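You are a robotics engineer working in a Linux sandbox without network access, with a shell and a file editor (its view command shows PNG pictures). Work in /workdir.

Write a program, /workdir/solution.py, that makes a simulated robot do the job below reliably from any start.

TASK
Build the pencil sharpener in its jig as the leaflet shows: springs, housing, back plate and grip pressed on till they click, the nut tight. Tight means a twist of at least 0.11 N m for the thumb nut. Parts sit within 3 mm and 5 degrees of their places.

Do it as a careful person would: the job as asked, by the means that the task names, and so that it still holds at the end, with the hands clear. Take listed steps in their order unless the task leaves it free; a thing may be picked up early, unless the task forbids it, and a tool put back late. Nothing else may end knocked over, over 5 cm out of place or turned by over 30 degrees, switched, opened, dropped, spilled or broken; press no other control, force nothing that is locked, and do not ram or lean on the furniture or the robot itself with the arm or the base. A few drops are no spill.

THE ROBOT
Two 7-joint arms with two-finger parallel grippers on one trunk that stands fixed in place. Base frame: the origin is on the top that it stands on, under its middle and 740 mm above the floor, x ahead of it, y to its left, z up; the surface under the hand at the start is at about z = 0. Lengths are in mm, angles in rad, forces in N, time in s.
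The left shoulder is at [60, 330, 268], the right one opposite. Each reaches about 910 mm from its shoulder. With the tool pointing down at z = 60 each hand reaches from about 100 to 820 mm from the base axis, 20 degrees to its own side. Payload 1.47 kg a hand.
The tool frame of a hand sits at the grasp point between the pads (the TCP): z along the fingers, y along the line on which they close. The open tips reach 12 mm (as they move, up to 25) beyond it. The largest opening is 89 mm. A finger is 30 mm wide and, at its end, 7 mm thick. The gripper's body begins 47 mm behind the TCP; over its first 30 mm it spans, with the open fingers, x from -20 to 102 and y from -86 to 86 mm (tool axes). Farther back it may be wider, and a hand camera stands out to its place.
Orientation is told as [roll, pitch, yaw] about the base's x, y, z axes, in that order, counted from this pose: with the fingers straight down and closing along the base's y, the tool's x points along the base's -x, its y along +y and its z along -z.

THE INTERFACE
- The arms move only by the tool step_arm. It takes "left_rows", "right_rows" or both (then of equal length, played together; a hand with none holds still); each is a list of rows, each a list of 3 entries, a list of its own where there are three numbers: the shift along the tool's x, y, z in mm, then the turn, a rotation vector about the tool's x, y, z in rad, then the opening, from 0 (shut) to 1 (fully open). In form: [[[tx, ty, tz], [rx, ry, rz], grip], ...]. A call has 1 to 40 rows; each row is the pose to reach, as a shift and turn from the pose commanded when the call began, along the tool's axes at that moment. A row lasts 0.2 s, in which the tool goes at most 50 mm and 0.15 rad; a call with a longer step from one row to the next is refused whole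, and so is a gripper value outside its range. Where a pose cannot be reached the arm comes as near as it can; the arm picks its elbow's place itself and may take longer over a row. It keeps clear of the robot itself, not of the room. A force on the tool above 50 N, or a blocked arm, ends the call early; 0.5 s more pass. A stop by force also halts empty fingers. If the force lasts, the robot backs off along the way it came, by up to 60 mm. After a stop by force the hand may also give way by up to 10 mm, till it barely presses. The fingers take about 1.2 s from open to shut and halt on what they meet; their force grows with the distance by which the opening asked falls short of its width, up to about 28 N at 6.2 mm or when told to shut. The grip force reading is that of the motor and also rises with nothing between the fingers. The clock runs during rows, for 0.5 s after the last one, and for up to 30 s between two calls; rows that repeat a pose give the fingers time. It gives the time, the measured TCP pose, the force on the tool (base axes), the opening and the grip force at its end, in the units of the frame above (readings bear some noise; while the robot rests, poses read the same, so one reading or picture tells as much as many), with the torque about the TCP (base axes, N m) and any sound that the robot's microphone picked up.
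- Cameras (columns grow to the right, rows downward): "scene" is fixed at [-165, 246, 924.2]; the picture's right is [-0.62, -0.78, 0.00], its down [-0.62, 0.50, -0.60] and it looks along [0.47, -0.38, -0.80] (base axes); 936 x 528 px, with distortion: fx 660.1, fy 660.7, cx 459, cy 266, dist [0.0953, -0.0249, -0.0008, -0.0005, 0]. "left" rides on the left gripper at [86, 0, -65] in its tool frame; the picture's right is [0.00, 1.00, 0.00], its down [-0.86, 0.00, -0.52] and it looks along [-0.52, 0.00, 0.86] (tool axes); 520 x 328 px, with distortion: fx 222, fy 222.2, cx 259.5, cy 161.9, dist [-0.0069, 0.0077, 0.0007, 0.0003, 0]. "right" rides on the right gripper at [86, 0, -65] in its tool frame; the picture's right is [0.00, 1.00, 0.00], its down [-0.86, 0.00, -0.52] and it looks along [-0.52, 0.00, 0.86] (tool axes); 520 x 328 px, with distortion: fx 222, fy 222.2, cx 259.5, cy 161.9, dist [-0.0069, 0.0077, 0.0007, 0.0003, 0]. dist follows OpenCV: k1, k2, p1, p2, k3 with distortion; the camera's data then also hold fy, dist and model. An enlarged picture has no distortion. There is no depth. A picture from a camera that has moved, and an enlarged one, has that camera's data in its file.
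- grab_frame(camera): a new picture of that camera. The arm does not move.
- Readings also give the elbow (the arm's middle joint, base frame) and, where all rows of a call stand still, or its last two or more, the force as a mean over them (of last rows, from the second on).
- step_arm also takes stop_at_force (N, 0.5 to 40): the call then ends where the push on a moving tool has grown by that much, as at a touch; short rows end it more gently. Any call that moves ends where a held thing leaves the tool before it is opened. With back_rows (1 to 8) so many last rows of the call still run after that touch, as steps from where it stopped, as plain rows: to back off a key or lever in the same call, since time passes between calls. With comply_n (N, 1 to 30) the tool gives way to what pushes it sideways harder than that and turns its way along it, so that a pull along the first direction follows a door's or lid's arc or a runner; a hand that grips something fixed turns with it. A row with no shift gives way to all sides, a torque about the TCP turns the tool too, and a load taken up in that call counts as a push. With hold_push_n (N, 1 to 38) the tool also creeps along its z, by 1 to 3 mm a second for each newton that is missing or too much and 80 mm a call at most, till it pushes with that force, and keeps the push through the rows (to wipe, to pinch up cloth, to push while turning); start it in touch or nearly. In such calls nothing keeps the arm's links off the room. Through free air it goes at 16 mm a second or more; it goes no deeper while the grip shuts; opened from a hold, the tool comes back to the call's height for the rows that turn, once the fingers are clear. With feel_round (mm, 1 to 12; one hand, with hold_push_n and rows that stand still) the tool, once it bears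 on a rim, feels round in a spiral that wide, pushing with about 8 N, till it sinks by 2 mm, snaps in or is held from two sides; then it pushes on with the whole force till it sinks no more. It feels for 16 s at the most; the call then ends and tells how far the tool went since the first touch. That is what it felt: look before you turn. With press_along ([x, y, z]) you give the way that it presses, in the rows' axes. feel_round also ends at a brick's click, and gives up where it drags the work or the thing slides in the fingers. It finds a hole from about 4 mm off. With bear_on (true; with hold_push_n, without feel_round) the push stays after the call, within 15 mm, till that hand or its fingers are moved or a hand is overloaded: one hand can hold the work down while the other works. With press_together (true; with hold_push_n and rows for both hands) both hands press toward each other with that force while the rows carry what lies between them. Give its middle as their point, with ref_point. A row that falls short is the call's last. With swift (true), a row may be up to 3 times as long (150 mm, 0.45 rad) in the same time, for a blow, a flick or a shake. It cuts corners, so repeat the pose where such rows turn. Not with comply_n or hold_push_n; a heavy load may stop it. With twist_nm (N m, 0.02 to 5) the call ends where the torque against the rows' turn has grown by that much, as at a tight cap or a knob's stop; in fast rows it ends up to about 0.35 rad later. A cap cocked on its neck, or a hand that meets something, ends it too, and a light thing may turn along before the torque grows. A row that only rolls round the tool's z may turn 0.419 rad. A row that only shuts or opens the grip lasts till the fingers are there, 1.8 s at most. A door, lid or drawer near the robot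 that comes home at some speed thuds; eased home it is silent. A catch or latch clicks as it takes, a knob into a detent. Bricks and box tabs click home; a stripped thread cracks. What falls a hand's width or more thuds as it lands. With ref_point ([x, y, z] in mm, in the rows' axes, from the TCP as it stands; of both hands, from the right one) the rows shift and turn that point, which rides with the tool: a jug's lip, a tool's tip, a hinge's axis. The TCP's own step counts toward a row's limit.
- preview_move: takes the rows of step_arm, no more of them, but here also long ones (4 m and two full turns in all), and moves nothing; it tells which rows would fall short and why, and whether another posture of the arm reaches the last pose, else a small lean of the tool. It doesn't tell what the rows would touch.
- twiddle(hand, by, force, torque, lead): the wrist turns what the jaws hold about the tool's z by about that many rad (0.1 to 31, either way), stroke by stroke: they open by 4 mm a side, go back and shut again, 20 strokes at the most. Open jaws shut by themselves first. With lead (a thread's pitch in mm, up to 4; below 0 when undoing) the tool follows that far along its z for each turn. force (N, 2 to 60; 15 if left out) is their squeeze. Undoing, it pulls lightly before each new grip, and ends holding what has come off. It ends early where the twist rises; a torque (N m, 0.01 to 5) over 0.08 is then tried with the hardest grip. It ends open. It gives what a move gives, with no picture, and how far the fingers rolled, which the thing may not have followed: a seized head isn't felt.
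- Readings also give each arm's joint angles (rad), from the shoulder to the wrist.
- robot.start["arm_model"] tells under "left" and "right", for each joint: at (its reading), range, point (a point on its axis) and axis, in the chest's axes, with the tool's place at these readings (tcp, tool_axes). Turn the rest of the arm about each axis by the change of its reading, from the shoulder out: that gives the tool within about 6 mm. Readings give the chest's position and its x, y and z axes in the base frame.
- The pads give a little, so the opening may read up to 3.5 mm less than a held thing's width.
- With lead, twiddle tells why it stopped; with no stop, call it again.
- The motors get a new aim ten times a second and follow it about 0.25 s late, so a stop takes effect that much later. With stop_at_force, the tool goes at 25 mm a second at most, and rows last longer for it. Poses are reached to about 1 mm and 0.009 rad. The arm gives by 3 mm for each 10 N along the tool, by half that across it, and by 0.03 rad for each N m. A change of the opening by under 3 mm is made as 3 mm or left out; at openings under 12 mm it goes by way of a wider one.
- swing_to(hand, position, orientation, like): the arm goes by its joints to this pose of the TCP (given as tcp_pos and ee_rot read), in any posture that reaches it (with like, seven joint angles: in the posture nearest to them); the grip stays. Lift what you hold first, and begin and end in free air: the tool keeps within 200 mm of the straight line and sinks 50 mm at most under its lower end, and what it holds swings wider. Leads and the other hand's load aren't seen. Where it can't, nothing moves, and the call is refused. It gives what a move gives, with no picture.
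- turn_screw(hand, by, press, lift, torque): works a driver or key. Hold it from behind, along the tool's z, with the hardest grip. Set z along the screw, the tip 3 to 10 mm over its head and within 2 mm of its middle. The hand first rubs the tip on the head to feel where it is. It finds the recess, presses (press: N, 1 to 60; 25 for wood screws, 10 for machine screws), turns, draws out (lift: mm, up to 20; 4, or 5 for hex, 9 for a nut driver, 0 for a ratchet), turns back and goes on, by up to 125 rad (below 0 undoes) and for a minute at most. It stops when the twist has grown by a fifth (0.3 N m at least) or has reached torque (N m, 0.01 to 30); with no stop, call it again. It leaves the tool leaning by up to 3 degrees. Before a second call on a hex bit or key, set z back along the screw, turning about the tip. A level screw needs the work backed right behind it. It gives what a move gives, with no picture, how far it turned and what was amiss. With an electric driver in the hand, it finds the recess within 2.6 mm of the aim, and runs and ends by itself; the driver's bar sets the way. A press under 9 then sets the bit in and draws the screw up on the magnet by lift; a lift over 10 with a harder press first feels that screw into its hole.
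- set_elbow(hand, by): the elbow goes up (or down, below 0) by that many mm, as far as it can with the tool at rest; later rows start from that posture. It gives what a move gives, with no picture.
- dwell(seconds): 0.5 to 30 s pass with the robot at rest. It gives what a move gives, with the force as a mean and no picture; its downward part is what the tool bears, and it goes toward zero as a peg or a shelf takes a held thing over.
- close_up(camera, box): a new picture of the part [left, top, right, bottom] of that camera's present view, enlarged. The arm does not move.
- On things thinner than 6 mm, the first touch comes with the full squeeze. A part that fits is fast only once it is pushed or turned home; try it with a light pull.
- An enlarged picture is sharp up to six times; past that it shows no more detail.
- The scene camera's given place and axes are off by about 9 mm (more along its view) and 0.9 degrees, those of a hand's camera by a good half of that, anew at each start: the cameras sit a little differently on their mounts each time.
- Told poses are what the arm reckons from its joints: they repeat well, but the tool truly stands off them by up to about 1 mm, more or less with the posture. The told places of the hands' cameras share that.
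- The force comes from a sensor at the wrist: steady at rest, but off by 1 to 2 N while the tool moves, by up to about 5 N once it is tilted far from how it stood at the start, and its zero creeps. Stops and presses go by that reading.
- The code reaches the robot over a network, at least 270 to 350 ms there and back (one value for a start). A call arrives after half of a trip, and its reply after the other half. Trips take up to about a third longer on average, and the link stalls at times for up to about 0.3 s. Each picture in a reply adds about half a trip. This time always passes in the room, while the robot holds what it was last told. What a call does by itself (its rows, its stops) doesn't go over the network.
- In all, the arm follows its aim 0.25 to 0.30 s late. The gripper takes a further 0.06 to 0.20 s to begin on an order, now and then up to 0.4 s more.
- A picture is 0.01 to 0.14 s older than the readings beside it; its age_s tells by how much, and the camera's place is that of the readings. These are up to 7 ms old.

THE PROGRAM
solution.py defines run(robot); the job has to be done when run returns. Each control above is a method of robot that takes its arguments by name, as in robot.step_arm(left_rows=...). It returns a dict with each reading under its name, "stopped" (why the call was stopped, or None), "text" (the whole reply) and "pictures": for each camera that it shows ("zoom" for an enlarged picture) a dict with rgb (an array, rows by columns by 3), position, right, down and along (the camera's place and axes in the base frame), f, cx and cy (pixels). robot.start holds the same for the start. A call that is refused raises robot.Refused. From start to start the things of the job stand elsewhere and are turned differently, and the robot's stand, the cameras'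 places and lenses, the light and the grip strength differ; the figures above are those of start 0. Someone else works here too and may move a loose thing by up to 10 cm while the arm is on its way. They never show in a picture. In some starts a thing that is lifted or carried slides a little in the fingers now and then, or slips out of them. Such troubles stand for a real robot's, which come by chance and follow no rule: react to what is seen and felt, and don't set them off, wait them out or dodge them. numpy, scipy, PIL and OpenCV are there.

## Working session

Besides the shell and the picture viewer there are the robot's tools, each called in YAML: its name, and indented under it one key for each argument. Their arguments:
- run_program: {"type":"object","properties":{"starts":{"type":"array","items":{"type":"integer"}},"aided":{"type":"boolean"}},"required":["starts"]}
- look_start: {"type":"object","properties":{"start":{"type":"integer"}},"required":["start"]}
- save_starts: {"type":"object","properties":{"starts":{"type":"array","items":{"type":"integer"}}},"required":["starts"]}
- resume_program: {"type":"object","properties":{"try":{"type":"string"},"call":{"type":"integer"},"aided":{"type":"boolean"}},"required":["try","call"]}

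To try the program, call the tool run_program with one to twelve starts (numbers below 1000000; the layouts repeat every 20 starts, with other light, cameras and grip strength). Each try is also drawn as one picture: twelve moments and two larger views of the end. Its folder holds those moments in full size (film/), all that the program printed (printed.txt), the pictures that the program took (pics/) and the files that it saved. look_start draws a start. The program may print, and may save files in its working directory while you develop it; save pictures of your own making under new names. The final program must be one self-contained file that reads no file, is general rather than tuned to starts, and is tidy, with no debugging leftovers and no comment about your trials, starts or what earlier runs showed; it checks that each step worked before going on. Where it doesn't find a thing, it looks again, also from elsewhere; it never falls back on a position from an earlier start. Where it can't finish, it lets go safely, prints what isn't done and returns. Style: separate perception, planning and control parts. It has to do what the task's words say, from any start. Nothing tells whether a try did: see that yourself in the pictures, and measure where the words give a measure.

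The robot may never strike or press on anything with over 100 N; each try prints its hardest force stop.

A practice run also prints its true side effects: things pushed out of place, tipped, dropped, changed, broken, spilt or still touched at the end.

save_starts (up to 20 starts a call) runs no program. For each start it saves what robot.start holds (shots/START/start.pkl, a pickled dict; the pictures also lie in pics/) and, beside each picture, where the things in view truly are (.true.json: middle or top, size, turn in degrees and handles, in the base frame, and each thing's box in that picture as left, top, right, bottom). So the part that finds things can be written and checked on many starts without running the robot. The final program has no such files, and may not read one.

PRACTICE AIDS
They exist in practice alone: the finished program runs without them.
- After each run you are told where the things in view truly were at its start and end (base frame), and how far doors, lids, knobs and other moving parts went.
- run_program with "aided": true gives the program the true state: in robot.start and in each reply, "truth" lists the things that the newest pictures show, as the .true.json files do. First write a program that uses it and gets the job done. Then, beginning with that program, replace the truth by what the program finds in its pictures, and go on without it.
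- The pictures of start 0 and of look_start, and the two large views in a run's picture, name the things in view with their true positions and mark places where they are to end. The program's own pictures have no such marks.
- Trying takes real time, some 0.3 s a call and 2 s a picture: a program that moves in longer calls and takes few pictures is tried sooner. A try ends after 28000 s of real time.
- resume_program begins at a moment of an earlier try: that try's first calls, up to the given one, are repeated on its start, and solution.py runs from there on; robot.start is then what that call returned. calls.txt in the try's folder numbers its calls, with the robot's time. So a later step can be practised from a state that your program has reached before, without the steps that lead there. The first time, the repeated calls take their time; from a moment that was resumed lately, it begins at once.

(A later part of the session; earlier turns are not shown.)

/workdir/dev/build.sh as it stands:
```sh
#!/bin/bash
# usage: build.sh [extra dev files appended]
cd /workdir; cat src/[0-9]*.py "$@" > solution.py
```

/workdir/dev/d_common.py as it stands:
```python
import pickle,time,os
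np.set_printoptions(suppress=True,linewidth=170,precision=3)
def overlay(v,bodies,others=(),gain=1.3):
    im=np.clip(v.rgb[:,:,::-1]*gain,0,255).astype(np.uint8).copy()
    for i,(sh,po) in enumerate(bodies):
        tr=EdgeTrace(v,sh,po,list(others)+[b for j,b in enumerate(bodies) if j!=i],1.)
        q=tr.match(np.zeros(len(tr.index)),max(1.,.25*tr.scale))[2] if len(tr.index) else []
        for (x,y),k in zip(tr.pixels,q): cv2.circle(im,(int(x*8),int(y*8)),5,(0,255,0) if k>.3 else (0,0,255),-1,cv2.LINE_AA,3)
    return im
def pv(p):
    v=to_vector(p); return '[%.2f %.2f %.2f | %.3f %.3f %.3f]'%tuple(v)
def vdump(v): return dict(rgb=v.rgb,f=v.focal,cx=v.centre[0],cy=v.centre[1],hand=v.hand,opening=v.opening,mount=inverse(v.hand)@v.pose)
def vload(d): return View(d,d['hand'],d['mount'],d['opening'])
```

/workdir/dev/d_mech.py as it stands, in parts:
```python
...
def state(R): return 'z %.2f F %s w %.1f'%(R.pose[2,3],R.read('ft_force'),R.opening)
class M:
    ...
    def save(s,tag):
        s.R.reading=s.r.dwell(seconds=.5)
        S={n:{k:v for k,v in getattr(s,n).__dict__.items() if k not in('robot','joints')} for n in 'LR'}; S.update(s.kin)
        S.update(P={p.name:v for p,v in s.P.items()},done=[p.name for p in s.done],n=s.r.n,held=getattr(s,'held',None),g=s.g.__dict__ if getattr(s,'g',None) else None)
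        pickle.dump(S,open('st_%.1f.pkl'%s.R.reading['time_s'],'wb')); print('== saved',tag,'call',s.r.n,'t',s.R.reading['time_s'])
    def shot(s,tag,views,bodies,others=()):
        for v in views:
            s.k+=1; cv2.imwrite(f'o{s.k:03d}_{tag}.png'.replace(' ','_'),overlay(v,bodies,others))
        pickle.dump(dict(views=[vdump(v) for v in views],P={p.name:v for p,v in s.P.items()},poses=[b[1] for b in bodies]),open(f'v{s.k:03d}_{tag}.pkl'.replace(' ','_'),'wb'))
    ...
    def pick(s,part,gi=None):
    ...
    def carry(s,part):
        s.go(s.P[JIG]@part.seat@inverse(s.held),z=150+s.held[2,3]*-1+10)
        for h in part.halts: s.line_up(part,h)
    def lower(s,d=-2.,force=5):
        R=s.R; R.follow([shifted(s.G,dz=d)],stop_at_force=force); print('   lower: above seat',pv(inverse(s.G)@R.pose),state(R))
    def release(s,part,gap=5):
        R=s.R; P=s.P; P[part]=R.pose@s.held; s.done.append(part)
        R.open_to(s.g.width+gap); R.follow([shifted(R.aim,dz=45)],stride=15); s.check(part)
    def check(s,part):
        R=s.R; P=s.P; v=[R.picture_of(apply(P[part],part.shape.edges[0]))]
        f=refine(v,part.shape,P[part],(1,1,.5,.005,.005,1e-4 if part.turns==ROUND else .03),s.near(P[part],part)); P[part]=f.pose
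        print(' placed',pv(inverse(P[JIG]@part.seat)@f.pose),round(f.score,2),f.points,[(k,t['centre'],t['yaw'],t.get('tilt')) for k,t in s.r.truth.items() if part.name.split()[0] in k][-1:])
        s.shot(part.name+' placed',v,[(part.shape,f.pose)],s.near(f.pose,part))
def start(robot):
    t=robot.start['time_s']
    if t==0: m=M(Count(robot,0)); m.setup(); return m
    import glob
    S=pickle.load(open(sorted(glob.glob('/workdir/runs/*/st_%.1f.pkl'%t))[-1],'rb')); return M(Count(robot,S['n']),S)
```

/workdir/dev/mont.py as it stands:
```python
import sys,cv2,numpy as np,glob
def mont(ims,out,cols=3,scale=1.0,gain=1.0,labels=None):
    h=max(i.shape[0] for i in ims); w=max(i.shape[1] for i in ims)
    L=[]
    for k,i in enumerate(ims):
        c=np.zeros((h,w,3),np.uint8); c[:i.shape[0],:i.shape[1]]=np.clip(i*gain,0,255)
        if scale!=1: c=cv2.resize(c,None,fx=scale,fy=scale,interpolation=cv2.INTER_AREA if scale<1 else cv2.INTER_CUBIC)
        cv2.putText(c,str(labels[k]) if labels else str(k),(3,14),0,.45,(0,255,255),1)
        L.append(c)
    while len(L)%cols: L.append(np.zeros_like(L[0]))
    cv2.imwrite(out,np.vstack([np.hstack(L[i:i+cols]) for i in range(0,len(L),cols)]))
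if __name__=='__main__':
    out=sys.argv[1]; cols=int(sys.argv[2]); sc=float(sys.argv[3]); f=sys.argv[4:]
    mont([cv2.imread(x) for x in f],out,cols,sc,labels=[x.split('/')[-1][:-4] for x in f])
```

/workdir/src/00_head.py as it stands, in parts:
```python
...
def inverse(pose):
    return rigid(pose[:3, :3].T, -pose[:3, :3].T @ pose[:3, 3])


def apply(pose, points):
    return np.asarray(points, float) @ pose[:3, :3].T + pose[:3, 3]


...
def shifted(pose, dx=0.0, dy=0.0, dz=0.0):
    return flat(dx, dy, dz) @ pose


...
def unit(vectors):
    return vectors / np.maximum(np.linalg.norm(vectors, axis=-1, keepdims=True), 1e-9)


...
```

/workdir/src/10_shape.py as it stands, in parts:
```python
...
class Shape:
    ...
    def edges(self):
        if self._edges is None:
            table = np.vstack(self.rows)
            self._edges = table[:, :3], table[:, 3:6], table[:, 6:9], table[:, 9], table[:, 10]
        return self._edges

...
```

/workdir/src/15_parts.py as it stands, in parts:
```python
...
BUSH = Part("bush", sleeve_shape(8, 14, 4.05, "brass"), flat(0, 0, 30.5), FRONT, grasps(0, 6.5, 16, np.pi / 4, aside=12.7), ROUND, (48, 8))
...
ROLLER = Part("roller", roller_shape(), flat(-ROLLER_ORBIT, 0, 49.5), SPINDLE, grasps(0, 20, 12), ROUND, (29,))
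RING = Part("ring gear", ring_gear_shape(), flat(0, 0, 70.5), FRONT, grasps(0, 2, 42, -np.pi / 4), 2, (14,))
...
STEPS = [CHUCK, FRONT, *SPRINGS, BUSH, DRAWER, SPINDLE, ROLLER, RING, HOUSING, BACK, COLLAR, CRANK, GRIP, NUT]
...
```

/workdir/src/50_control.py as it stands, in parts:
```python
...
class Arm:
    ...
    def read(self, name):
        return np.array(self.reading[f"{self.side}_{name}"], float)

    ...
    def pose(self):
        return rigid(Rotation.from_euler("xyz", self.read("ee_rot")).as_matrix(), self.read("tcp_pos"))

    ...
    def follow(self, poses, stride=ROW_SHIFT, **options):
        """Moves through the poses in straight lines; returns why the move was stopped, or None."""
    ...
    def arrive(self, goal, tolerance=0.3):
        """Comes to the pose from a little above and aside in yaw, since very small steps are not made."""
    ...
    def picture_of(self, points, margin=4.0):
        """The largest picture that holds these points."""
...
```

```bash
cd /workdir; head -24 runs/018_start0/printed.txt; python3 dev/mont.py pics/m.png 3 .9 runs/018_start0/o00[79]*.png runs/018_start0/o01[1245]*.png; python3 - <<'E'
import json,glob
for f in sorted(glob.glob('/workdir/runs/018_start0/pics/*.true.json'))[-1:]:
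    for t in json.load(open(f))['things']: print(t)
E
ls runs/018_start0/pics | tail -4
```

```text
[ 0.963 -0.112  0.045  2.403  0.003  0.855  0.752] [-0.10 0.03 0.10 | 0.004 -0.002 -0.006]
[ 0.346 -0.829  0.016  2.934  0.012  1.038  0.74 ] [0.15 0.17 -0.20 | 0.002 0.000 0.000]
[ 0.731 -0.482  0.045  2.731  0.026  0.894  2.278] [0.19 -0.31 -0.20 | -0.000 0.002 0.002]
[ 0.794 -0.485 -0.017  2.735 -0.012  0.89   0.757] [-0.20 0.01 -0.20 | -0.000 0.002 0.002]
[ 0.784 -0.485 -0.009  2.737 -0.003  0.888 -0.799] [-0.10 0.30 -0.40 | 0.002 0.002 0.002]
[ 0.787 -0.485 -0.014  2.733 -0.003  0.892 -2.351] [0.20 0.00 0.20 | 0.004 0.002 0.002]
[296.34 -120.00 0.40 | 0.001 -0.000 -0.001] 0.6909673808174975 [11.11 0.08 4.28 | -0.003 -0.009 -0.003]
== saved setup call 17 t 32.6
chuck look [0.08 0.73 -0.72 | 0.000 -0.000 0.010] 0.71 [('[0.02 0.73 -0.83 | 0.000 0.000 -3.131]', 0.74), ('[0.02 0.77 -0.78 | -0.000 -0.000 1.578]', 0.46)]
 at grasp [0.13 0.06 -0.71 | 0.002 -0.002 -0.003] z 25.10 F [-0.2  0.  -0.1] w 60.1
 shut z 25.40 F [-0.1  0.2  0.1] w 46.1 in hand [-0.62 -0.12 0.25 | -0.002 -0.000 0.001] 0.71
 lifted z 56.10 F [ 0.   0.2 -0.8] w 46.1
 halt 21 held change [0.52 -0.01 0.15 | 0.003 -0.003 -0.009] 0.7 1036
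   jig [0.35 0.14 0.14 | -0.000 -0.000 0.000] 0.64 1862
   arrive 2 [0.10 -0.13 0.53 | 0.000 0.002 -0.000]
   # 36 step_arm stopped in row 1 (right hand): touch's line, as far along as {}
   lower: above seat [0.10 0.37 -0.37 | 0.000 0.002 -0.000] z 35.90 F [0.  0.2 0.3] w 46.1
 placed [-0.68 -0.33 -0.85 | -0.001 -0.001 0.011] 0.65 564 [('chuck', [304.0, -120.0, 33.0], -90.0, 0)]
== saved chuck call 40 t 69.1
front plate look [0.67 -0.28 0.10 | 0.000 -0.000 -0.001] 0.67 [('[0.68 -0.25 0.14 | -0.000 -0.000 -0.001]', 0.75), ('[-1.64 -0.10 0.25 | 0.000 0.000 3.115]', 0.43)]
 at grasp [0.02 0.43 -0.37 | 0.000 -0.000 0.003] z 23.30 F [ 0.   0.  -0.3] w 72.0
 shut z 23.80 F [0.2 0.  0.4] w 58.0 in hand [-0.18 -0.12 -0.40 | 0.001 0.001 -0.002] 0.66
 lifted z 53.90 F [-0.1  0.  -1. ] w 58.0
 halt 38 held change [-0.08 0.08 -0.11 | 0.003 -0.001 -0.002] 0.65 2064
099_zoom.json
099_zoom.png
119_zoom.json
119_zoom.png
```

View /workdir/pics/m.png

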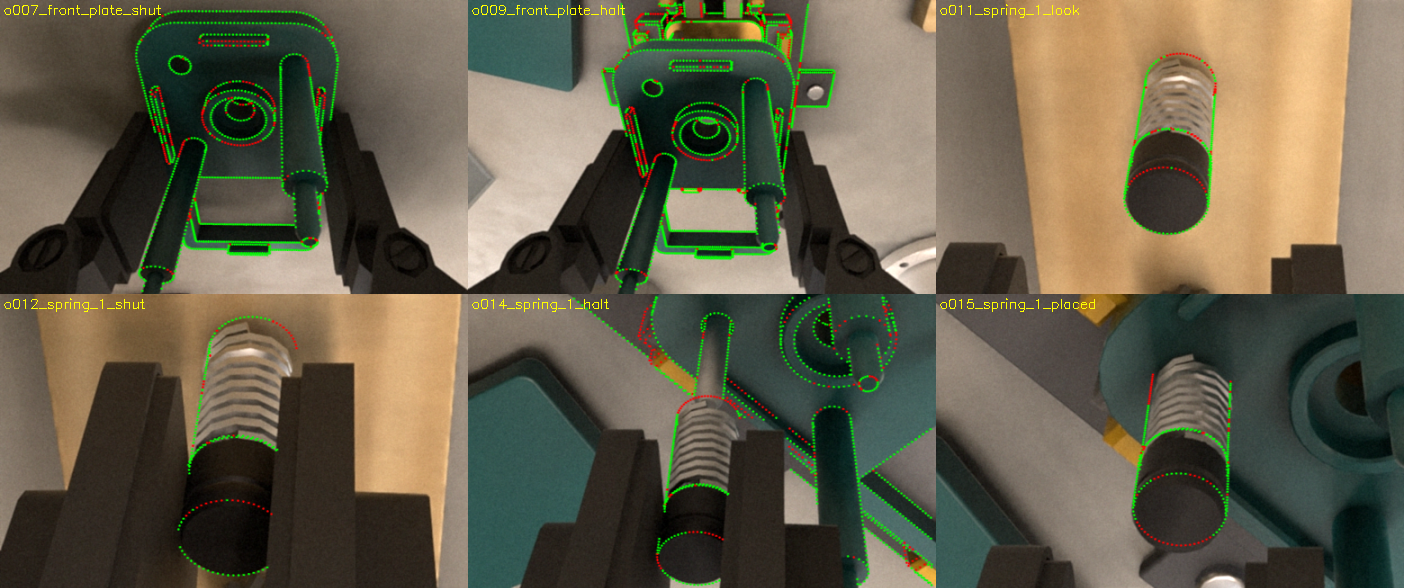

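```bash
cd /workdir
python3 - <<'E'
s=open('/workdir/dev/d_mech.py').read()
s=s.replace("    def release(s,","""    def press(s,limit=30,step=3.):
        R=s.R; p0=R.pose; f0=R.read('ft_force'); out=unit(p0[:2,3]-R.base); heard=False
        for i in range(9):
            F=R.read('ft_force')-f0; drift=R.pose[:2,3]-p0[:2,3]-.15*F[:2]
            R.follow([shifted(R.aim,*(-.25*step*out-.7*drift),-step)]*2); print('   push',pv(inverse(s.G)@R.pose),state(R))
            if R.reading.get('heard') or R.read('ft_force')[2]-f0[2]>limit: heard=R.reading.get('heard'); break
        R.follow([shifted(p0,dz=R.pose[2,3]-p0[2,3]-.5)]); print('   eased',pv(inverse(s.G)@R.pose),state(R)); return heard
    def release(s,""")
s=s.replace("for k,t in s.r.truth.items() if part.name.split()[0] in k][-1:])","for k,t in s.r.truth.items() if part.name.split()[0] in k and abs(t['centre'][1]+120)<40][-1:])")
open('/workdir/dev/d_mech.py','w').write(s)
E
cat > dev/d_run.py <<'E'
def run(robot):
    m=start(robot); R=m.R
    for part in STEPS[len(m.done):9]:
        m.pick(part); m.carry(part)
        m.lower(-2 if part is not ROLLER else 13,4)
        if part.clicks: m.press()
        elif part is not ROLLER and R.pose[2,3]-m.G[2,3]>1.5: m.save(part.name+' jam'); return
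        m.release(part,3 if part in (BUSH,RING) else 5); m.save(part.name)
E
dev/build.sh dev/d_common.py dev/d_mech.py dev/d_run.py
```

```text
(no output)
```

resume_program:
  try: "018_start0"
  call: 96
  aided: true

```text
start 0: the program ran to its end; ended at 227 s after 52 calls; force stops 0; side effects: cs bush is still touched; cs front is still touched; picture: runs/019_start0/film.png
truly, at the start (base frame, mm): chuck middle [200.0, -7.0, 23.0], turned -58.0 degrees; front plate middle [379.0, 164.0, 29.0], turned -106.0 degrees; bush middle [273.0, -282.0, 7.0], turned -95.0 degrees; spindle middle [336.0, -254.0, 44.0], turned -87.0 degrees; fluted roller middle [338.0, -306.0, 26.0], turned -87.0 degrees; ring gear middle [260.0, -343.0, 4.0], turned -83.0 degrees; clear drawer middle [203.0, 78.0, 27.0], turned -80.0 degrees; collar middle [144.0, -174.0, 4.0], turned -107.0 degrees; crank middle [219.0, -442.0, 12.0], turned -128.0 degrees; feed spring middle [341.0, -351.0, 27.0], turned -87.0 degrees; feed spring middle [343.0, -396.0, 27.0], turned -87.0 degrees; housing middle [225.0, 265.0, 26.0], turned -102.0 degrees; back plate middle [314.0, 9.0, 6.0], turned -16.0 degrees; crank grip middle [378.0, -509.0, 13.0], turned -99.0 degrees; leaflet middle [540.0, -252.0, 133.0], turned -76.0 degrees; pegged block middle [339.0, -321.0, 12.0], turned -87.0 degrees
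truly, at the end (base frame, mm): chuck middle [305.0, -120.0, 33.0], turned -90.0 degrees; front plate middle [270.0, -120.0, 52.0], turned -90.0 degrees; bush middle [296.0, -120.0, 40.0], turned -65.0 degrees; spindle middle [336.0, -254.0, 44.0], turned -87.0 degrees; fluted roller middle [338.0, -306.0, 26.0], turned -87.0 degrees; ring gear middle [260.0, -343.0, 4.0], turned -83.0 degrees; clear drawer middle [203.0, 78.0, 27.0], turned -80.0 degrees; collar middle [144.0, -174.0, 4.0], turned -107.0 degrees; crank middle [219.0, -442.0, 12.0], turned -128.0 degrees; feed spring middle [313.0, -103.0, 46.0], turned -46.0 degrees; feed spring middle [280.0, -136.0, 46.0], turned -46.0 degrees; housing middle [225.0, 265.0, 26.0], turned -102.0 degrees; back plate middle [314.0, 9.0, 6.0], turned -16.0 degrees; crank grip middle [378.0, -509.0, 13.0], turned -99.0 degrees; pegged block middle [339.0, -321.0, 12.0], turned -87.0 degrees; leaflet middle [540.0, -252.0, 133.0], turned -76.0 degrees
spring 2 look [0.45 0.17 -0.12 | 0.000 0.000 0.000] 0.65 []
 at grasp [0.10 0.56 -0.23 | 0.004 0.000 -0.000] z 56.90 F [-0.2  0.1 -0.1] w 24.8
 shut z 57.20 F [-0.1  0.1  0. ] w 10.8 in hand [-0.37 0.26 -0.11 | -0.003 -0.001 0.000] 0.55
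 lifted z 87.30 F [-0.3  0.2 -0.5] w 10.8
 halt 30 held change [0.00 0.27 -0.35 | -0.002 -0.009 -0.000] 0.55 382
   jig [0.68 0.61 0.17 | -0.000 0.001 -0.008] 0.55 3544
   base [0.10 0.05 0.03 | 0.000 -0.000 -0.002] 0.48 217 cpu 0.8
   arrive 1 [-0.11 0.06 0.04 | 0.003 -0.003 -0.002]
   # 114 step_arm stopped in row 1 (right hand): touch's line, as far along as {}
   lower: above seat [-0.39 0.06 2.14 | 0.003 -0.003 -0.002] z 77.60 F [-0.4  0.1  1.3] w 10.8
   push [-0.32 -0.01 2.04 | -0.000 -0.002 -0.002] z 77.50 F [ 0.  -2.4  6.8] w 10.8
   push [-0.39 0.06 1.74 | -0.003 -0.002 -0.002] z 77.20 F [-3.3 -1.8 13.7] w 10.8
   # 117 step_arm None {'heard': 'snap'}
   push [-0.39 0.20 0.94 | -0.005 0.000 -0.002] z 76.40 F [-2.8 -3.7 18.1] w 10.8
   eased [-0.53 0.06 1.14 | -0.002 -0.002 -0.002] z 76.60 F [-0.3  0.3  0.5] w 10.8
 placed [-0.59 -0.40 -0.18 | 0.006 -0.009 0.007] 0.66 289 [('feed spring[ 280. -136.   46.]', [280.0, -136.0, 46.0], -46.0, 0)]
== saved spring 2 call 122 t 190.0
bush look [0.70 0.83 -0.04 | -0.000 0.000 0.000] 0.83 [('[0.56 0.73 -0.11 | -0.000 -0.000 0.611]', 0.92), ('[6.07 4.76 -0.29 | -0.000 -0.000 0.611]', 0.3)]
 at grasp [0.10 -0.25 0.09 | 0.001 0.000 0.004] z 31.90 F [-0.2  0.3 -0.4] w 30.0
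 shut z 31.80 F [-0.3  0.1  0.4] w 14.8 in hand [-0.31 -0.15 -0.02 | -0.002 -0.000 -0.003] 0.76
 lifted z 61.70 F [-0.2  0.3 -0.6] w 14.8
 halt 48 held change [-0.19 -0.19 -0.46 | -0.000 0.003 0.001] 0.7 372
   jig [-0.39 -0.45 -0.34 | -0.001 -0.001 0.003] 0.55 4031
   base [0.11 0.02 0.07 | 0.000 0.000 -0.005] 0.65 2235 cpu 0.9
   arrive 3 [0.63 0.18 -0.11 | -0.005 -0.002 -0.001]
 halt 8 held change [0.12 0.22 0.26 | -0.003 0.019 0.000] 0.77 346
   jig [-0.16 -0.14 0.09 | -0.000 0.001 0.004] 0.55 3025
   base [0.26 0.20 0.12 | 0.000 0.000 -0.005] 0.62 1256 cpu 0.7
   arrive 2 [0.25 -0.06 0.45 | 0.000 0.000 0.001]
   # 147 step_arm stopped in row 1 (right hand): touch's line, as far along as {}
   lower: above seat [0.32 0.01 1.75 | 0.000 0.000 0.001] z 64.60 F [-0.6 -0.1  0.7] w 14.8
== saved bush jam call 148 t 227.2
```

```bash
cd /workdir; python3 dev/mont.py pics/m.png 3 1 runs/019_start0/o0{06,07,09,10,11}*.png runs/019_start0/film/11*.png 2>&1 | tail -1; ls runs/019_start0/o*.png | xargs -n1 basename | tr '\n' ' '; python3 dev/mont.py pics/m.png 2 1.3 runs/019_start0/o0{07,09,10,11}*.png
```

```text
o001_spring_2_look.png o002_spring_2_shut.png o003_spring_2_halt.png o004_spring_2_halt.png o005_spring_2_placed.png o006_bush_look.png o007_bush_shut.png o008_bush_halt.png o009_bush_halt.png o010_bush_halt.png o011_bush_halt.png 
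```

View /workdir/pics/m.png

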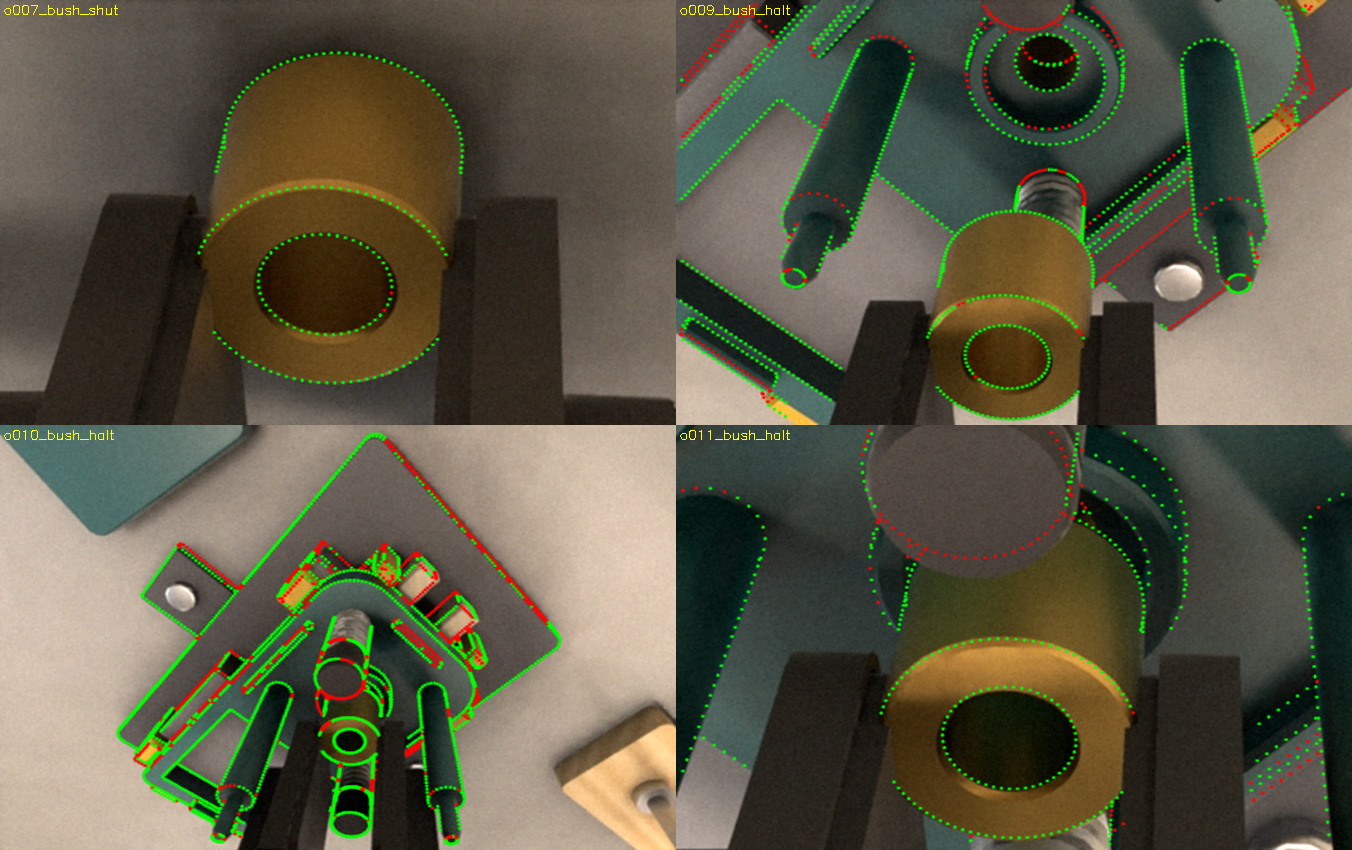

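```bash
cd /workdir
cat > dev/d_run.py <<'E'
def insert(m,part,d):
    R=m.R
    for k,(dx,dy) in enumerate([(0,0),(.8,0),(-.8,0),(0,.8),(0,-.8)]):
        if k: R.follow([shifted(R.aim,dz=2)]); R.arrive(shifted(m.G,dx,dy,R.pose[2,3]-m.G[2,3]))
        R.follow([shifted(m.G,dx,dy,d)],stop_at_force=5); print('   lower: above seat',pv(inverse(m.G)@R.pose),state(R))
        h=R.pose[2,3]-m.G[2,3]
        if h<max(d,0)+(3.2 if part.clicks else 1.5): return True
        if k==0: m.shot(part.name+' jam',[R.picture_of(apply(m.T,part.shape.edges[0]),20)],[])
    return False
def run(robot):
    m=start(robot); R=m.R
    m.release(BUSH,4); m.save('bush')
    for part in STEPS[len(m.done):-1]:
        m.pick(part); m.carry(part)
        if not insert(m,part,-2 if part is not ROLLER else 13): m.save(part.name+' jam'); return
        if part.clicks: m.press()
        if part is ROLLER: m.held=inverse(R.pose)@m.T
        m.release(part,3 if part is RING else 5); m.save(part.name)
E
dev/build.sh dev/d_common.py dev/d_mech.py dev/d_run.py
```

```text
(no output)
```

resume_program:
  try: "019_start0"
  call: 148
  aided: true

```text
start 0: the program ran to its end; ended at 538 s after 206 calls; force stops 0; side effects: cs collar is still touched; picture: runs/020_start0/film.png
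truly, at the start (base frame, mm): chuck middle [200.0, -7.0, 23.0], turned -58.0 degrees; front plate middle [379.0, 164.0, 29.0], turned -106.0 degrees; bush middle [273.0, -282.0, 7.0], turned -95.0 degrees; spindle middle [336.0, -254.0, 44.0], turned -87.0 degrees; fluted roller middle [338.0, -306.0, 26.0], turned -87.0 degrees; ring gear middle [260.0, -343.0, 4.0], turned -83.0 degrees; clear drawer middle [203.0, 78.0, 27.0], turned -80.0 degrees; collar middle [144.0, -174.0, 4.0], turned -107.0 degrees; crank middle [219.0, -442.0, 12.0], turned -128.0 degrees; feed spring middle [341.0, -351.0, 27.0], turned -87.0 degrees; feed spring middle [343.0, -396.0, 27.0], turned -87.0 degrees; housing middle [225.0, 265.0, 26.0], turned -102.0 degrees; back plate middle [314.0, 9.0, 6.0], turned -16.0 degrees; crank grip middle [378.0, -509.0, 13.0], turned -99.0 degrees; leaflet middle [540.0, -252.0, 133.0], turned -76.0 degrees; pegged block middle [339.0, -321.0, 12.0], turned -87.0 degrees
truly, at the end (base frame, mm): chuck middle [304.0, -120.0, 33.0], turned -90.0 degrees; front plate middle [269.0, -121.0, 52.0], turned -90.0 degrees; spindle middle [292.0, -121.0, 77.0], turned 163.0 degrees; clear drawer middle [242.0, -120.0, 50.0], turned -90.0 degrees; collar middle [295.0, -123.0, 97.0], turned -115.0 degrees; crank middle [219.0, -442.0, 12.0], turned -128.0 degrees; housing middle [269.0, -121.0, 57.0], turned -90.0 degrees; back plate middle [269.0, -121.0, 87.0], turned -90.0 degrees; crank grip middle [378.0, -509.0, 13.0], turned -99.0 degrees; pegged block middle [338.0, -321.0, 12.0], turned -87.0 degrees; leaflet middle [540.0, -252.0, 133.0], turned -76.0 degrees
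rrive 3 [1.42 2.01 -5.45 | -0.000 -0.016 -0.002]
   # 303 step_arm stopped in row 1 (right hand): touch's line, as far along as {}
   lower: above seat [0.92 0.71 -1.95 | 0.004 -0.005 -0.000] z 104.50 F [-0.5  0.4  0.4] w 58.0
   push [0.72 0.60 -2.25 | 0.001 -0.007 -0.000] z 104.20 F [-1.5  0.1  5.9] w 58.0
   push [0.62 0.50 -2.35 | 0.003 -0.007 -0.000] z 104.10 F [-1.9  0.2  9.8] w 58.0
   push [0.62 0.50 -2.45 | 0.001 -0.007 -0.000] z 104.00 F [-0.8 -2.6 16.3] w 58.0
   push [0.62 0.50 -2.65 | 0.002 -0.004 -0.002] z 103.80 F [-0.8 -1.3 21.6] w 58.0
   push [0.72 0.40 -3.35 | -0.003 0.002 -0.002] z 103.10 F [-1.7 -1.1 26.5] w 58.0
   push [0.72 0.40 -3.45 | -0.003 0.003 -0.002] z 103.00 F [-2.9 -1.7 32. ] w 58.0
   eased [1.22 0.71 -2.65 | 0.007 -0.003 -0.000] z 103.80 F [0.  2.2 1.6] w 58.0
 placed [-0.82 -1.02 0.63 | 0.008 -0.002 -0.000] 0.78 295 [('back plate', [269.0, -121.0, 87.0], -90.0, 0)]
== saved back plate call 314 t 480.8
collar look [0.10 0.40 -0.23 | 0.000 -0.000 -0.000] 0.66 [('[-0.06 0.31 -0.34 | 0.000 -0.000 -0.227]', 0.86), ('[4.06 2.95 0.01 | -0.000 -0.000 -0.227]', 0.46)]
 at grasp [0.38 -0.25 -0.22 | 0.002 -0.000 -0.002] z 26.60 F [-0.6  0.7  0.2] w 31.6
 shut z 26.70 F [-0.5  0.6  0.2] w 17.2 in hand [-0.18 0.02 0.07 | -0.003 -0.000 0.002] 0.63
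 lifted z 57.60 F [-0.6  0.5 -0.1] w 17.2
 halt 32 held change [0.04 -0.05 -0.18 | 0.003 -0.018 0.000] 0.72 223
   jig [-0.25 -0.30 0.11 | 0.004 -0.000 0.000] 0.49 2381
   base [0.60 1.53 0.05 | -0.000 0.000 -0.006] 0.42 294 cpu 1.5
   arrive 3 [-0.06 -0.30 -0.94 | -0.005 -0.000 0.001]
   # 334 step_arm stopped in row 1 (right hand): touch's line, as far along as {}
   lower: above seat [0.29 -0.10 2.46 | 0.004 0.000 0.001] z 119.80 F [-0.6  0.4  1.4] w 17.2
   # 340 step_arm stopped in row 1 (right hand): touch's line, as far along as {}
   lower: above seat [-0.84 -0.08 2.46 | 0.005 0.003 -0.008] z 119.80 F [-0.5  0.8  1.5] w 17.2
   # 345 step_arm stopped in row 1 (right hand): touch's line, as far along as {}
   lower: above seat [-0.35 -0.72 2.26 | 0.002 0.002 0.003] z 119.60 F [-0.7  0.4  1.2] w 17.2
   # 348 step_arm stopped in row 1 (right hand): touch's line, as far along as {}
   lower: above seat [-1.62 -0.56 2.06 | 0.002 0.002 0.003] z 119.40 F [-0.4  0.5  1.5] w 17.2
   # 353 step_arm stopped in row 1 (right hand): touch's line, as far along as {}
   lower: above seat [-0.04 1.11 2.16 | -0.002 -0.000 0.005] z 119.50 F [-0.8  0.6  2. ] w 17.2
== saved collar jam call 354 t 537.9
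```

```bash
cd /workdir; grep -v -e 'step_arm stopped' -e ' lifted' -e 'at grasp' runs/020_start0/printed.txt | sed 's/0\.000/0/g; s/-0 /0 /g' | cut -c1-150 | head -78
```

```text
 placed [0.29 0.14 1.42 | 0.003 0.019 -0.002] 0.83 201 [('bush', [297.0, -120.0, 38.0], -69.0, 0)]
== saved bush call 152 t 232.2
drawer look [0.67 0.58 0.20 | 0 0 -0.009] 0.47 [('[0.12 0.24 -0.69 | 0 0 -0.002]', 0.55), ('[33.97 1.22 0.04 | 0 0 3.131]', 0.51)]
 shut z 55.80 F [-0.1  0.3  0.1] w 46.1 in hand [-0.59 0.04 0.04 | 0 -0.002 0.003] 0.45
 halt 16 held change [0.73 -0.07 -0.15 | 0 -0.013 -0] 0.48 837
   jig [0.29 -0.04 -0.03 | 0.003 0 0.003] 0.48 3899
   base [0.13 -0.02 -0.09 | 0 0 0.003] 0.47 1959 cpu 0.8
   arrive 2 [0.14 -0.22 0.02 | 0 -0.001 -0.003]
   lower: above seat [0.24 0.28 0.32 | 0 0 -0.001] z 78.60 F [-0.7  0.2  0.7] w 46.1
 placed [-0.36 -0.18 0.78 | -0.004 -0.019 -0.003] 0.48 513 [('clear drawer', [242.0, -120.0, 50.0], -90.0, 0)]
== saved drawer call 175 t 266.2
spindle look [0.31 0.81 -0.24 | 0 0 -0.033] 0.71 []
 shut z 72.50 F [-0.3  0.4 -0.2] w 8.0 in hand [-0.32 -0.15 0.31 | 0.004 0.002 -0.013] 0.64
 halt 14 held change [0.04 -0.27 -0.42 | -0.003 0.010 -0.010] 0.69 584
   jig [-0.57 -0.51 0.43 | 0.002 0 -0.003] 0.59 4151
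   base [0.06 -0.10 -0.03 | 0 0 -0] 0.73 314 cpu 0.9
   arrive 1 [0.21 -0.11 -0.00 | -0.002 -0.002 0.002]
   lower: above seat [0.20 -0.31 -1.90 | -0.002 -0.003 0.002] z 105.40 F [-0.5  0.7 -0.3] w 8.0
 placed [0.40 -0.26 -1.14 | 0 0.003 0.019] 0.69 494 [('spindle', [293.0, -120.0, 77.0], -177.0, 0)]
== saved spindle call 197 t 300.7
roller look [-0.12 -0.29 -0.04 | 0 0 -0] 0.84 []
 shut z 57.20 F [-0.4  0.8  0.1] w 12.0 in hand [0.05 -0.01 0.04 | -0.001 0.001 -0.001] 0.88
 halt 29 held change [0.09 0.06 -0.02 | 0.001 0.001 0.001] 0.7 121
   jig [0.09 0.73 0.11 | 0.003 -0.002 0.001] 0.58 4639
   base [-0.27 0.05 0.13 | 0 0 0.010] 0.67 832 cpu 1.0
   arrive 1 [0.06 0.15 -0.08 | -0.003 -0.002 0.001]
   lower: above seat [-0.04 0.25 13.32 | -0.003 -0.002 0.003] z 107.30 F [-0.3  1.1 -0.5] w 12.0
 placed [-0.50 2.46 -0.97 | -0.002 -0.003 0.029] 0.44 141 [('fluted roller', [285.0, -116.0, 64.0], -177.0, 0)]
== saved roller call 219 t 333.5
ring gear look [0.27 -0.22 -0.79 | 0 0 -0.019] 0.35 [('[0.45 -0.53 -0.59 | 0 0 2.351]', 0.79), ('[0.35 -0.35 -0.69 | 0 0 0.779]', 0.4)]
 shut z 25.20 F [-0.4  0.7  0.7] w 41.6 in hand [0.49 -0.12 -0.11 | -0.001 -0.001 0.003] 0.63
 halt 14 held change [0.02 0.02 -0.07 | -0.001 0.001 0.002] 0.53 585
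   jig [-0.52 0.08 -0.36 | 0.001 0 -0.001] 0.44 4767
   base [-0.06 -0.01 0.06 | 0 0 -0] 0.54 1377 cpu 1.4
   arrive 3 [-0.09 -0.16 0.39 | -0.003 0.002 -0.001]
   lower: above seat [-0.30 -0.38 -0.81 | -0.002 0.002 -0.001] z 96.30 F [-1.   0.1  2.9] w 41.6
 placed [0.27 0.44 -0.04 | -0.005 0 -0.003] 0.54 344 [('feed spring[ 280. -136.   46.]', [280.0, -136.0, 46.0], -45.0, 0)]
== saved ring gear call 243 t 373.5
housing look [0.83 0.00 -0.75 | 0 0 -0.004] 0.84 [('[0.80 0.01 -0.79 | 0 0 -0.004]', 0.86), ('[-51.36 0.24 -0.82 | 0 0 3.137]', 0.71)]
 shut z 58.00 F [-0.7  1.7  1.7] w 58.0 in hand [-0.47 -0.15 -0.73 | -0.005 0.001 -0.001] 0.82
 halt 56 held change [0.18 -0.04 0.27 | 0.001 -0.001 -0] 0.89 781
   jig [0.23 0.08 -0.32 | -0.004 0.001 -0.002] 0.5 4582
   base [-0.10 -0.03 0.04 | 0 0 -0.003] 0.4 1177 cpu 1.8
   arrive 3 [-0.52 -0.32 -0.25 | 0.002 0.003 0.001]
 halt 8 held change [-0.11 -0.23 -0.02 | -0.004 0.002 0.001] 0.76 807
   jig [0.03 -0.33 0.02 | -0.001 -0.003 0.001] 0.53 4105
   base [0.12 0.01 -0.15 | 0 0 0.001] 0.51 945 cpu 1.8
   arrive 3 [0.53 0.18 -0.24 | -0.002 0.003 0.002]
   lower: above seat [-0.46 -0.83 1.46 | 0.005 -0.002 0.001] z 90.00 F [-0.9  0.6  0.5] w 58.0
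   push [-0.46 -0.73 1.36 | 0.003 -0.002 0.001] z 89.90 F [-1.7 -0.3  6.4] w 58.0
   push [-0.56 -0.73 1.26 | 0.003 0 0.001] z 89.80 F [-3.1 -1.1 13. ] w 58.0
   push [-0.66 -0.73 1.16 | 0.002 0 0.003] z 89.70 F [-4.6 -2.  19.9] w 58.0
   # 273 step_arm None {'heard': 'snap'}
   push [-0.16 -0.53 -0.14 | 0.001 0.005 0.001] z 88.40 F [-2.8 -4.2 23.4] w 58.0
   eased [-0.36 -0.93 0.16 | 0.009 0.002 0.003] z 88.70 F [-3.3 -1.5  4.3] w 58.0
 placed [0.26 0.05 0.78 | -0.003 0.004 -0.001] 0.84 542 [('housing', [270.0, -119.0, 57.0], -90.0, 0)]
== saved housing call 278 t 427.7
back plate look [-0.09 -0.89 -0.93 | 0 0 0.005] 0.74 [('[-0.07 -0.76 -1.08 | 0 0 0.006]', 0.84), ('[-52.22 -1.09 -1.09 | 0 0 -3.136]', 0.61)]
 shut z 25.20 F [-0.4  1.   0.3] w 58.0 in hand [0.12 -0.14 0.06 | -0.003 -0.001 -0] 0.7
 halt 41 held change [0.09 -0.03 0.09 | 0.002 -0.005 -0.002] 0.74 438
   jig [-0.08 0.14 0.29 | -0.004 0.002 0] 0.63 2249
   base [-0.10 -0.08 -0.01 | 0 0 -0] 0.79 263 cpu 1.5
   arrive 2 [-0.07 -0.09 -0.20 | 0 0.002 -0.001]
 halt 7 held change [0.03 -0.03 0.00 | 0.001 -0.002 0.001] 0.76 441
   jig [0.16 -0.35 0.30 | -0.002 0.002 -0.001] 0.58 1601
   base [-0.11 -0.09 0.04 | 0 0 0.003] 0.84 188 cpu 1.7
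   arrive 3 [1.42 2.01 -5.45 | 0 -0.016 -0.002]
   lower: above seat [0.92 0.71 -1.95 | 0.004 -0.005 -0] z 104.50 F [-0.5  0.4  0.4] w 58.0
   push [0.72 0.60 -2.25 | 0.001 -0.007 -0] z 104.20 F [-1.5  0.1  5.9] w 58.0
   push [0.62 0.50 -2.35 | 0.003 -0.007 -0] z 104.10 F [-1.9  0.2  9.8] w 58.0
   push [0.62 0.50 -2.45 | 0.001 -0.007 -0] z 104.00 F [-0.8 -2.6 16.3] w 58.0
   push [0.62 0.50 -2.65 | 0.002 -0.004 -0.002] z 103.80 F [-0.8 -1.3 21.6] w 58.0
   push [0.72 0.40 -3.35 | -0.003 0.002 -0.002] z 103.10 F [-1.7 -1.1 26.5] w 58.0
   push [0.72 0.40 -3.45 | -0.003 0.003 -0.002] z 103.00 F [-2.9 -1.7 32. ] w 58.0
   eased [1.22 0.71 -2.65 | 0.007 -0.003 -0] z 103.80 F [0.  2.2 1.6] w 58.0
 placed [-0.82 -1.02 0.63 | 0.008 -0.002 -0] 0.78 295 [('back plate', [269.0, -121.0, 87.0], -90.0, 0)]
== saved back plate call 314 t 480.8
collar look [0.10 0.40 -0.23 | 0 0 -0] 0.66 [('[-0.06 0.31 -0.34 | 0 0 -0.227]', 0.86), ('[4.06 2.95 0.01 | 0 0 -0.227]', 0.46)]
```

```bash
cd /workdir; grep -A12 'halt 41' runs/020_start0/printed.txt | grep '#' | cut -c1-80; cd runs/020_start0; ls o*.png | tr '\n' ' ' | sed 's/.png//g'; python3 ../../dev/mont.py ../../pics/m.png 3 1 $(ls o*roller_halt* | tail -1) o*roller_placed* o*ring_gear_shut* $(ls o*ring_gear_halt* | tail -1) o*ring_gear_placed* o*housing_placed* $(ls o*back_plate_halt* | sed -n '2p;4p') $(ls o*collar_halt* | tail -1)
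```

```text
   # 297 step_arm stopped in row 1 (right hand): touch's line, as far along as {
   # 303 step_arm stopped in row 1 (right hand): touch's line, as far along as {
o001_bush_placed o002_drawer_look o003_drawer_shut o004_drawer_halt o005_drawer_halt o006_drawer_placed o007_spindle_look o008_spindle_shut o009_spindle_halt o010_spindle_halt o011_spindle_placed o012_roller_look o013_roller_shut o014_roller_halt o015_roller_halt o016_roller_placed o017_ring_gear_look o018_ring_gear_shut o019_ring_gear_halt o020_ring_gear_halt o021_ring_gear_placed o022_housing_look o023_housing_shut o024_housing_halt o025_housing_halt o026_housing_halt o027_housing_halt o028_housing_placed o029_back_plate_look o030_back_plate_shut o031_back_plate_halt o032_back_plate_halt o033_back_plate_halt o034_back_plate_halt o035_back_plate_placed o036_collar_look o037_collar_shut o038_collar_halt o039_collar_halt o040_collar_jam 
```

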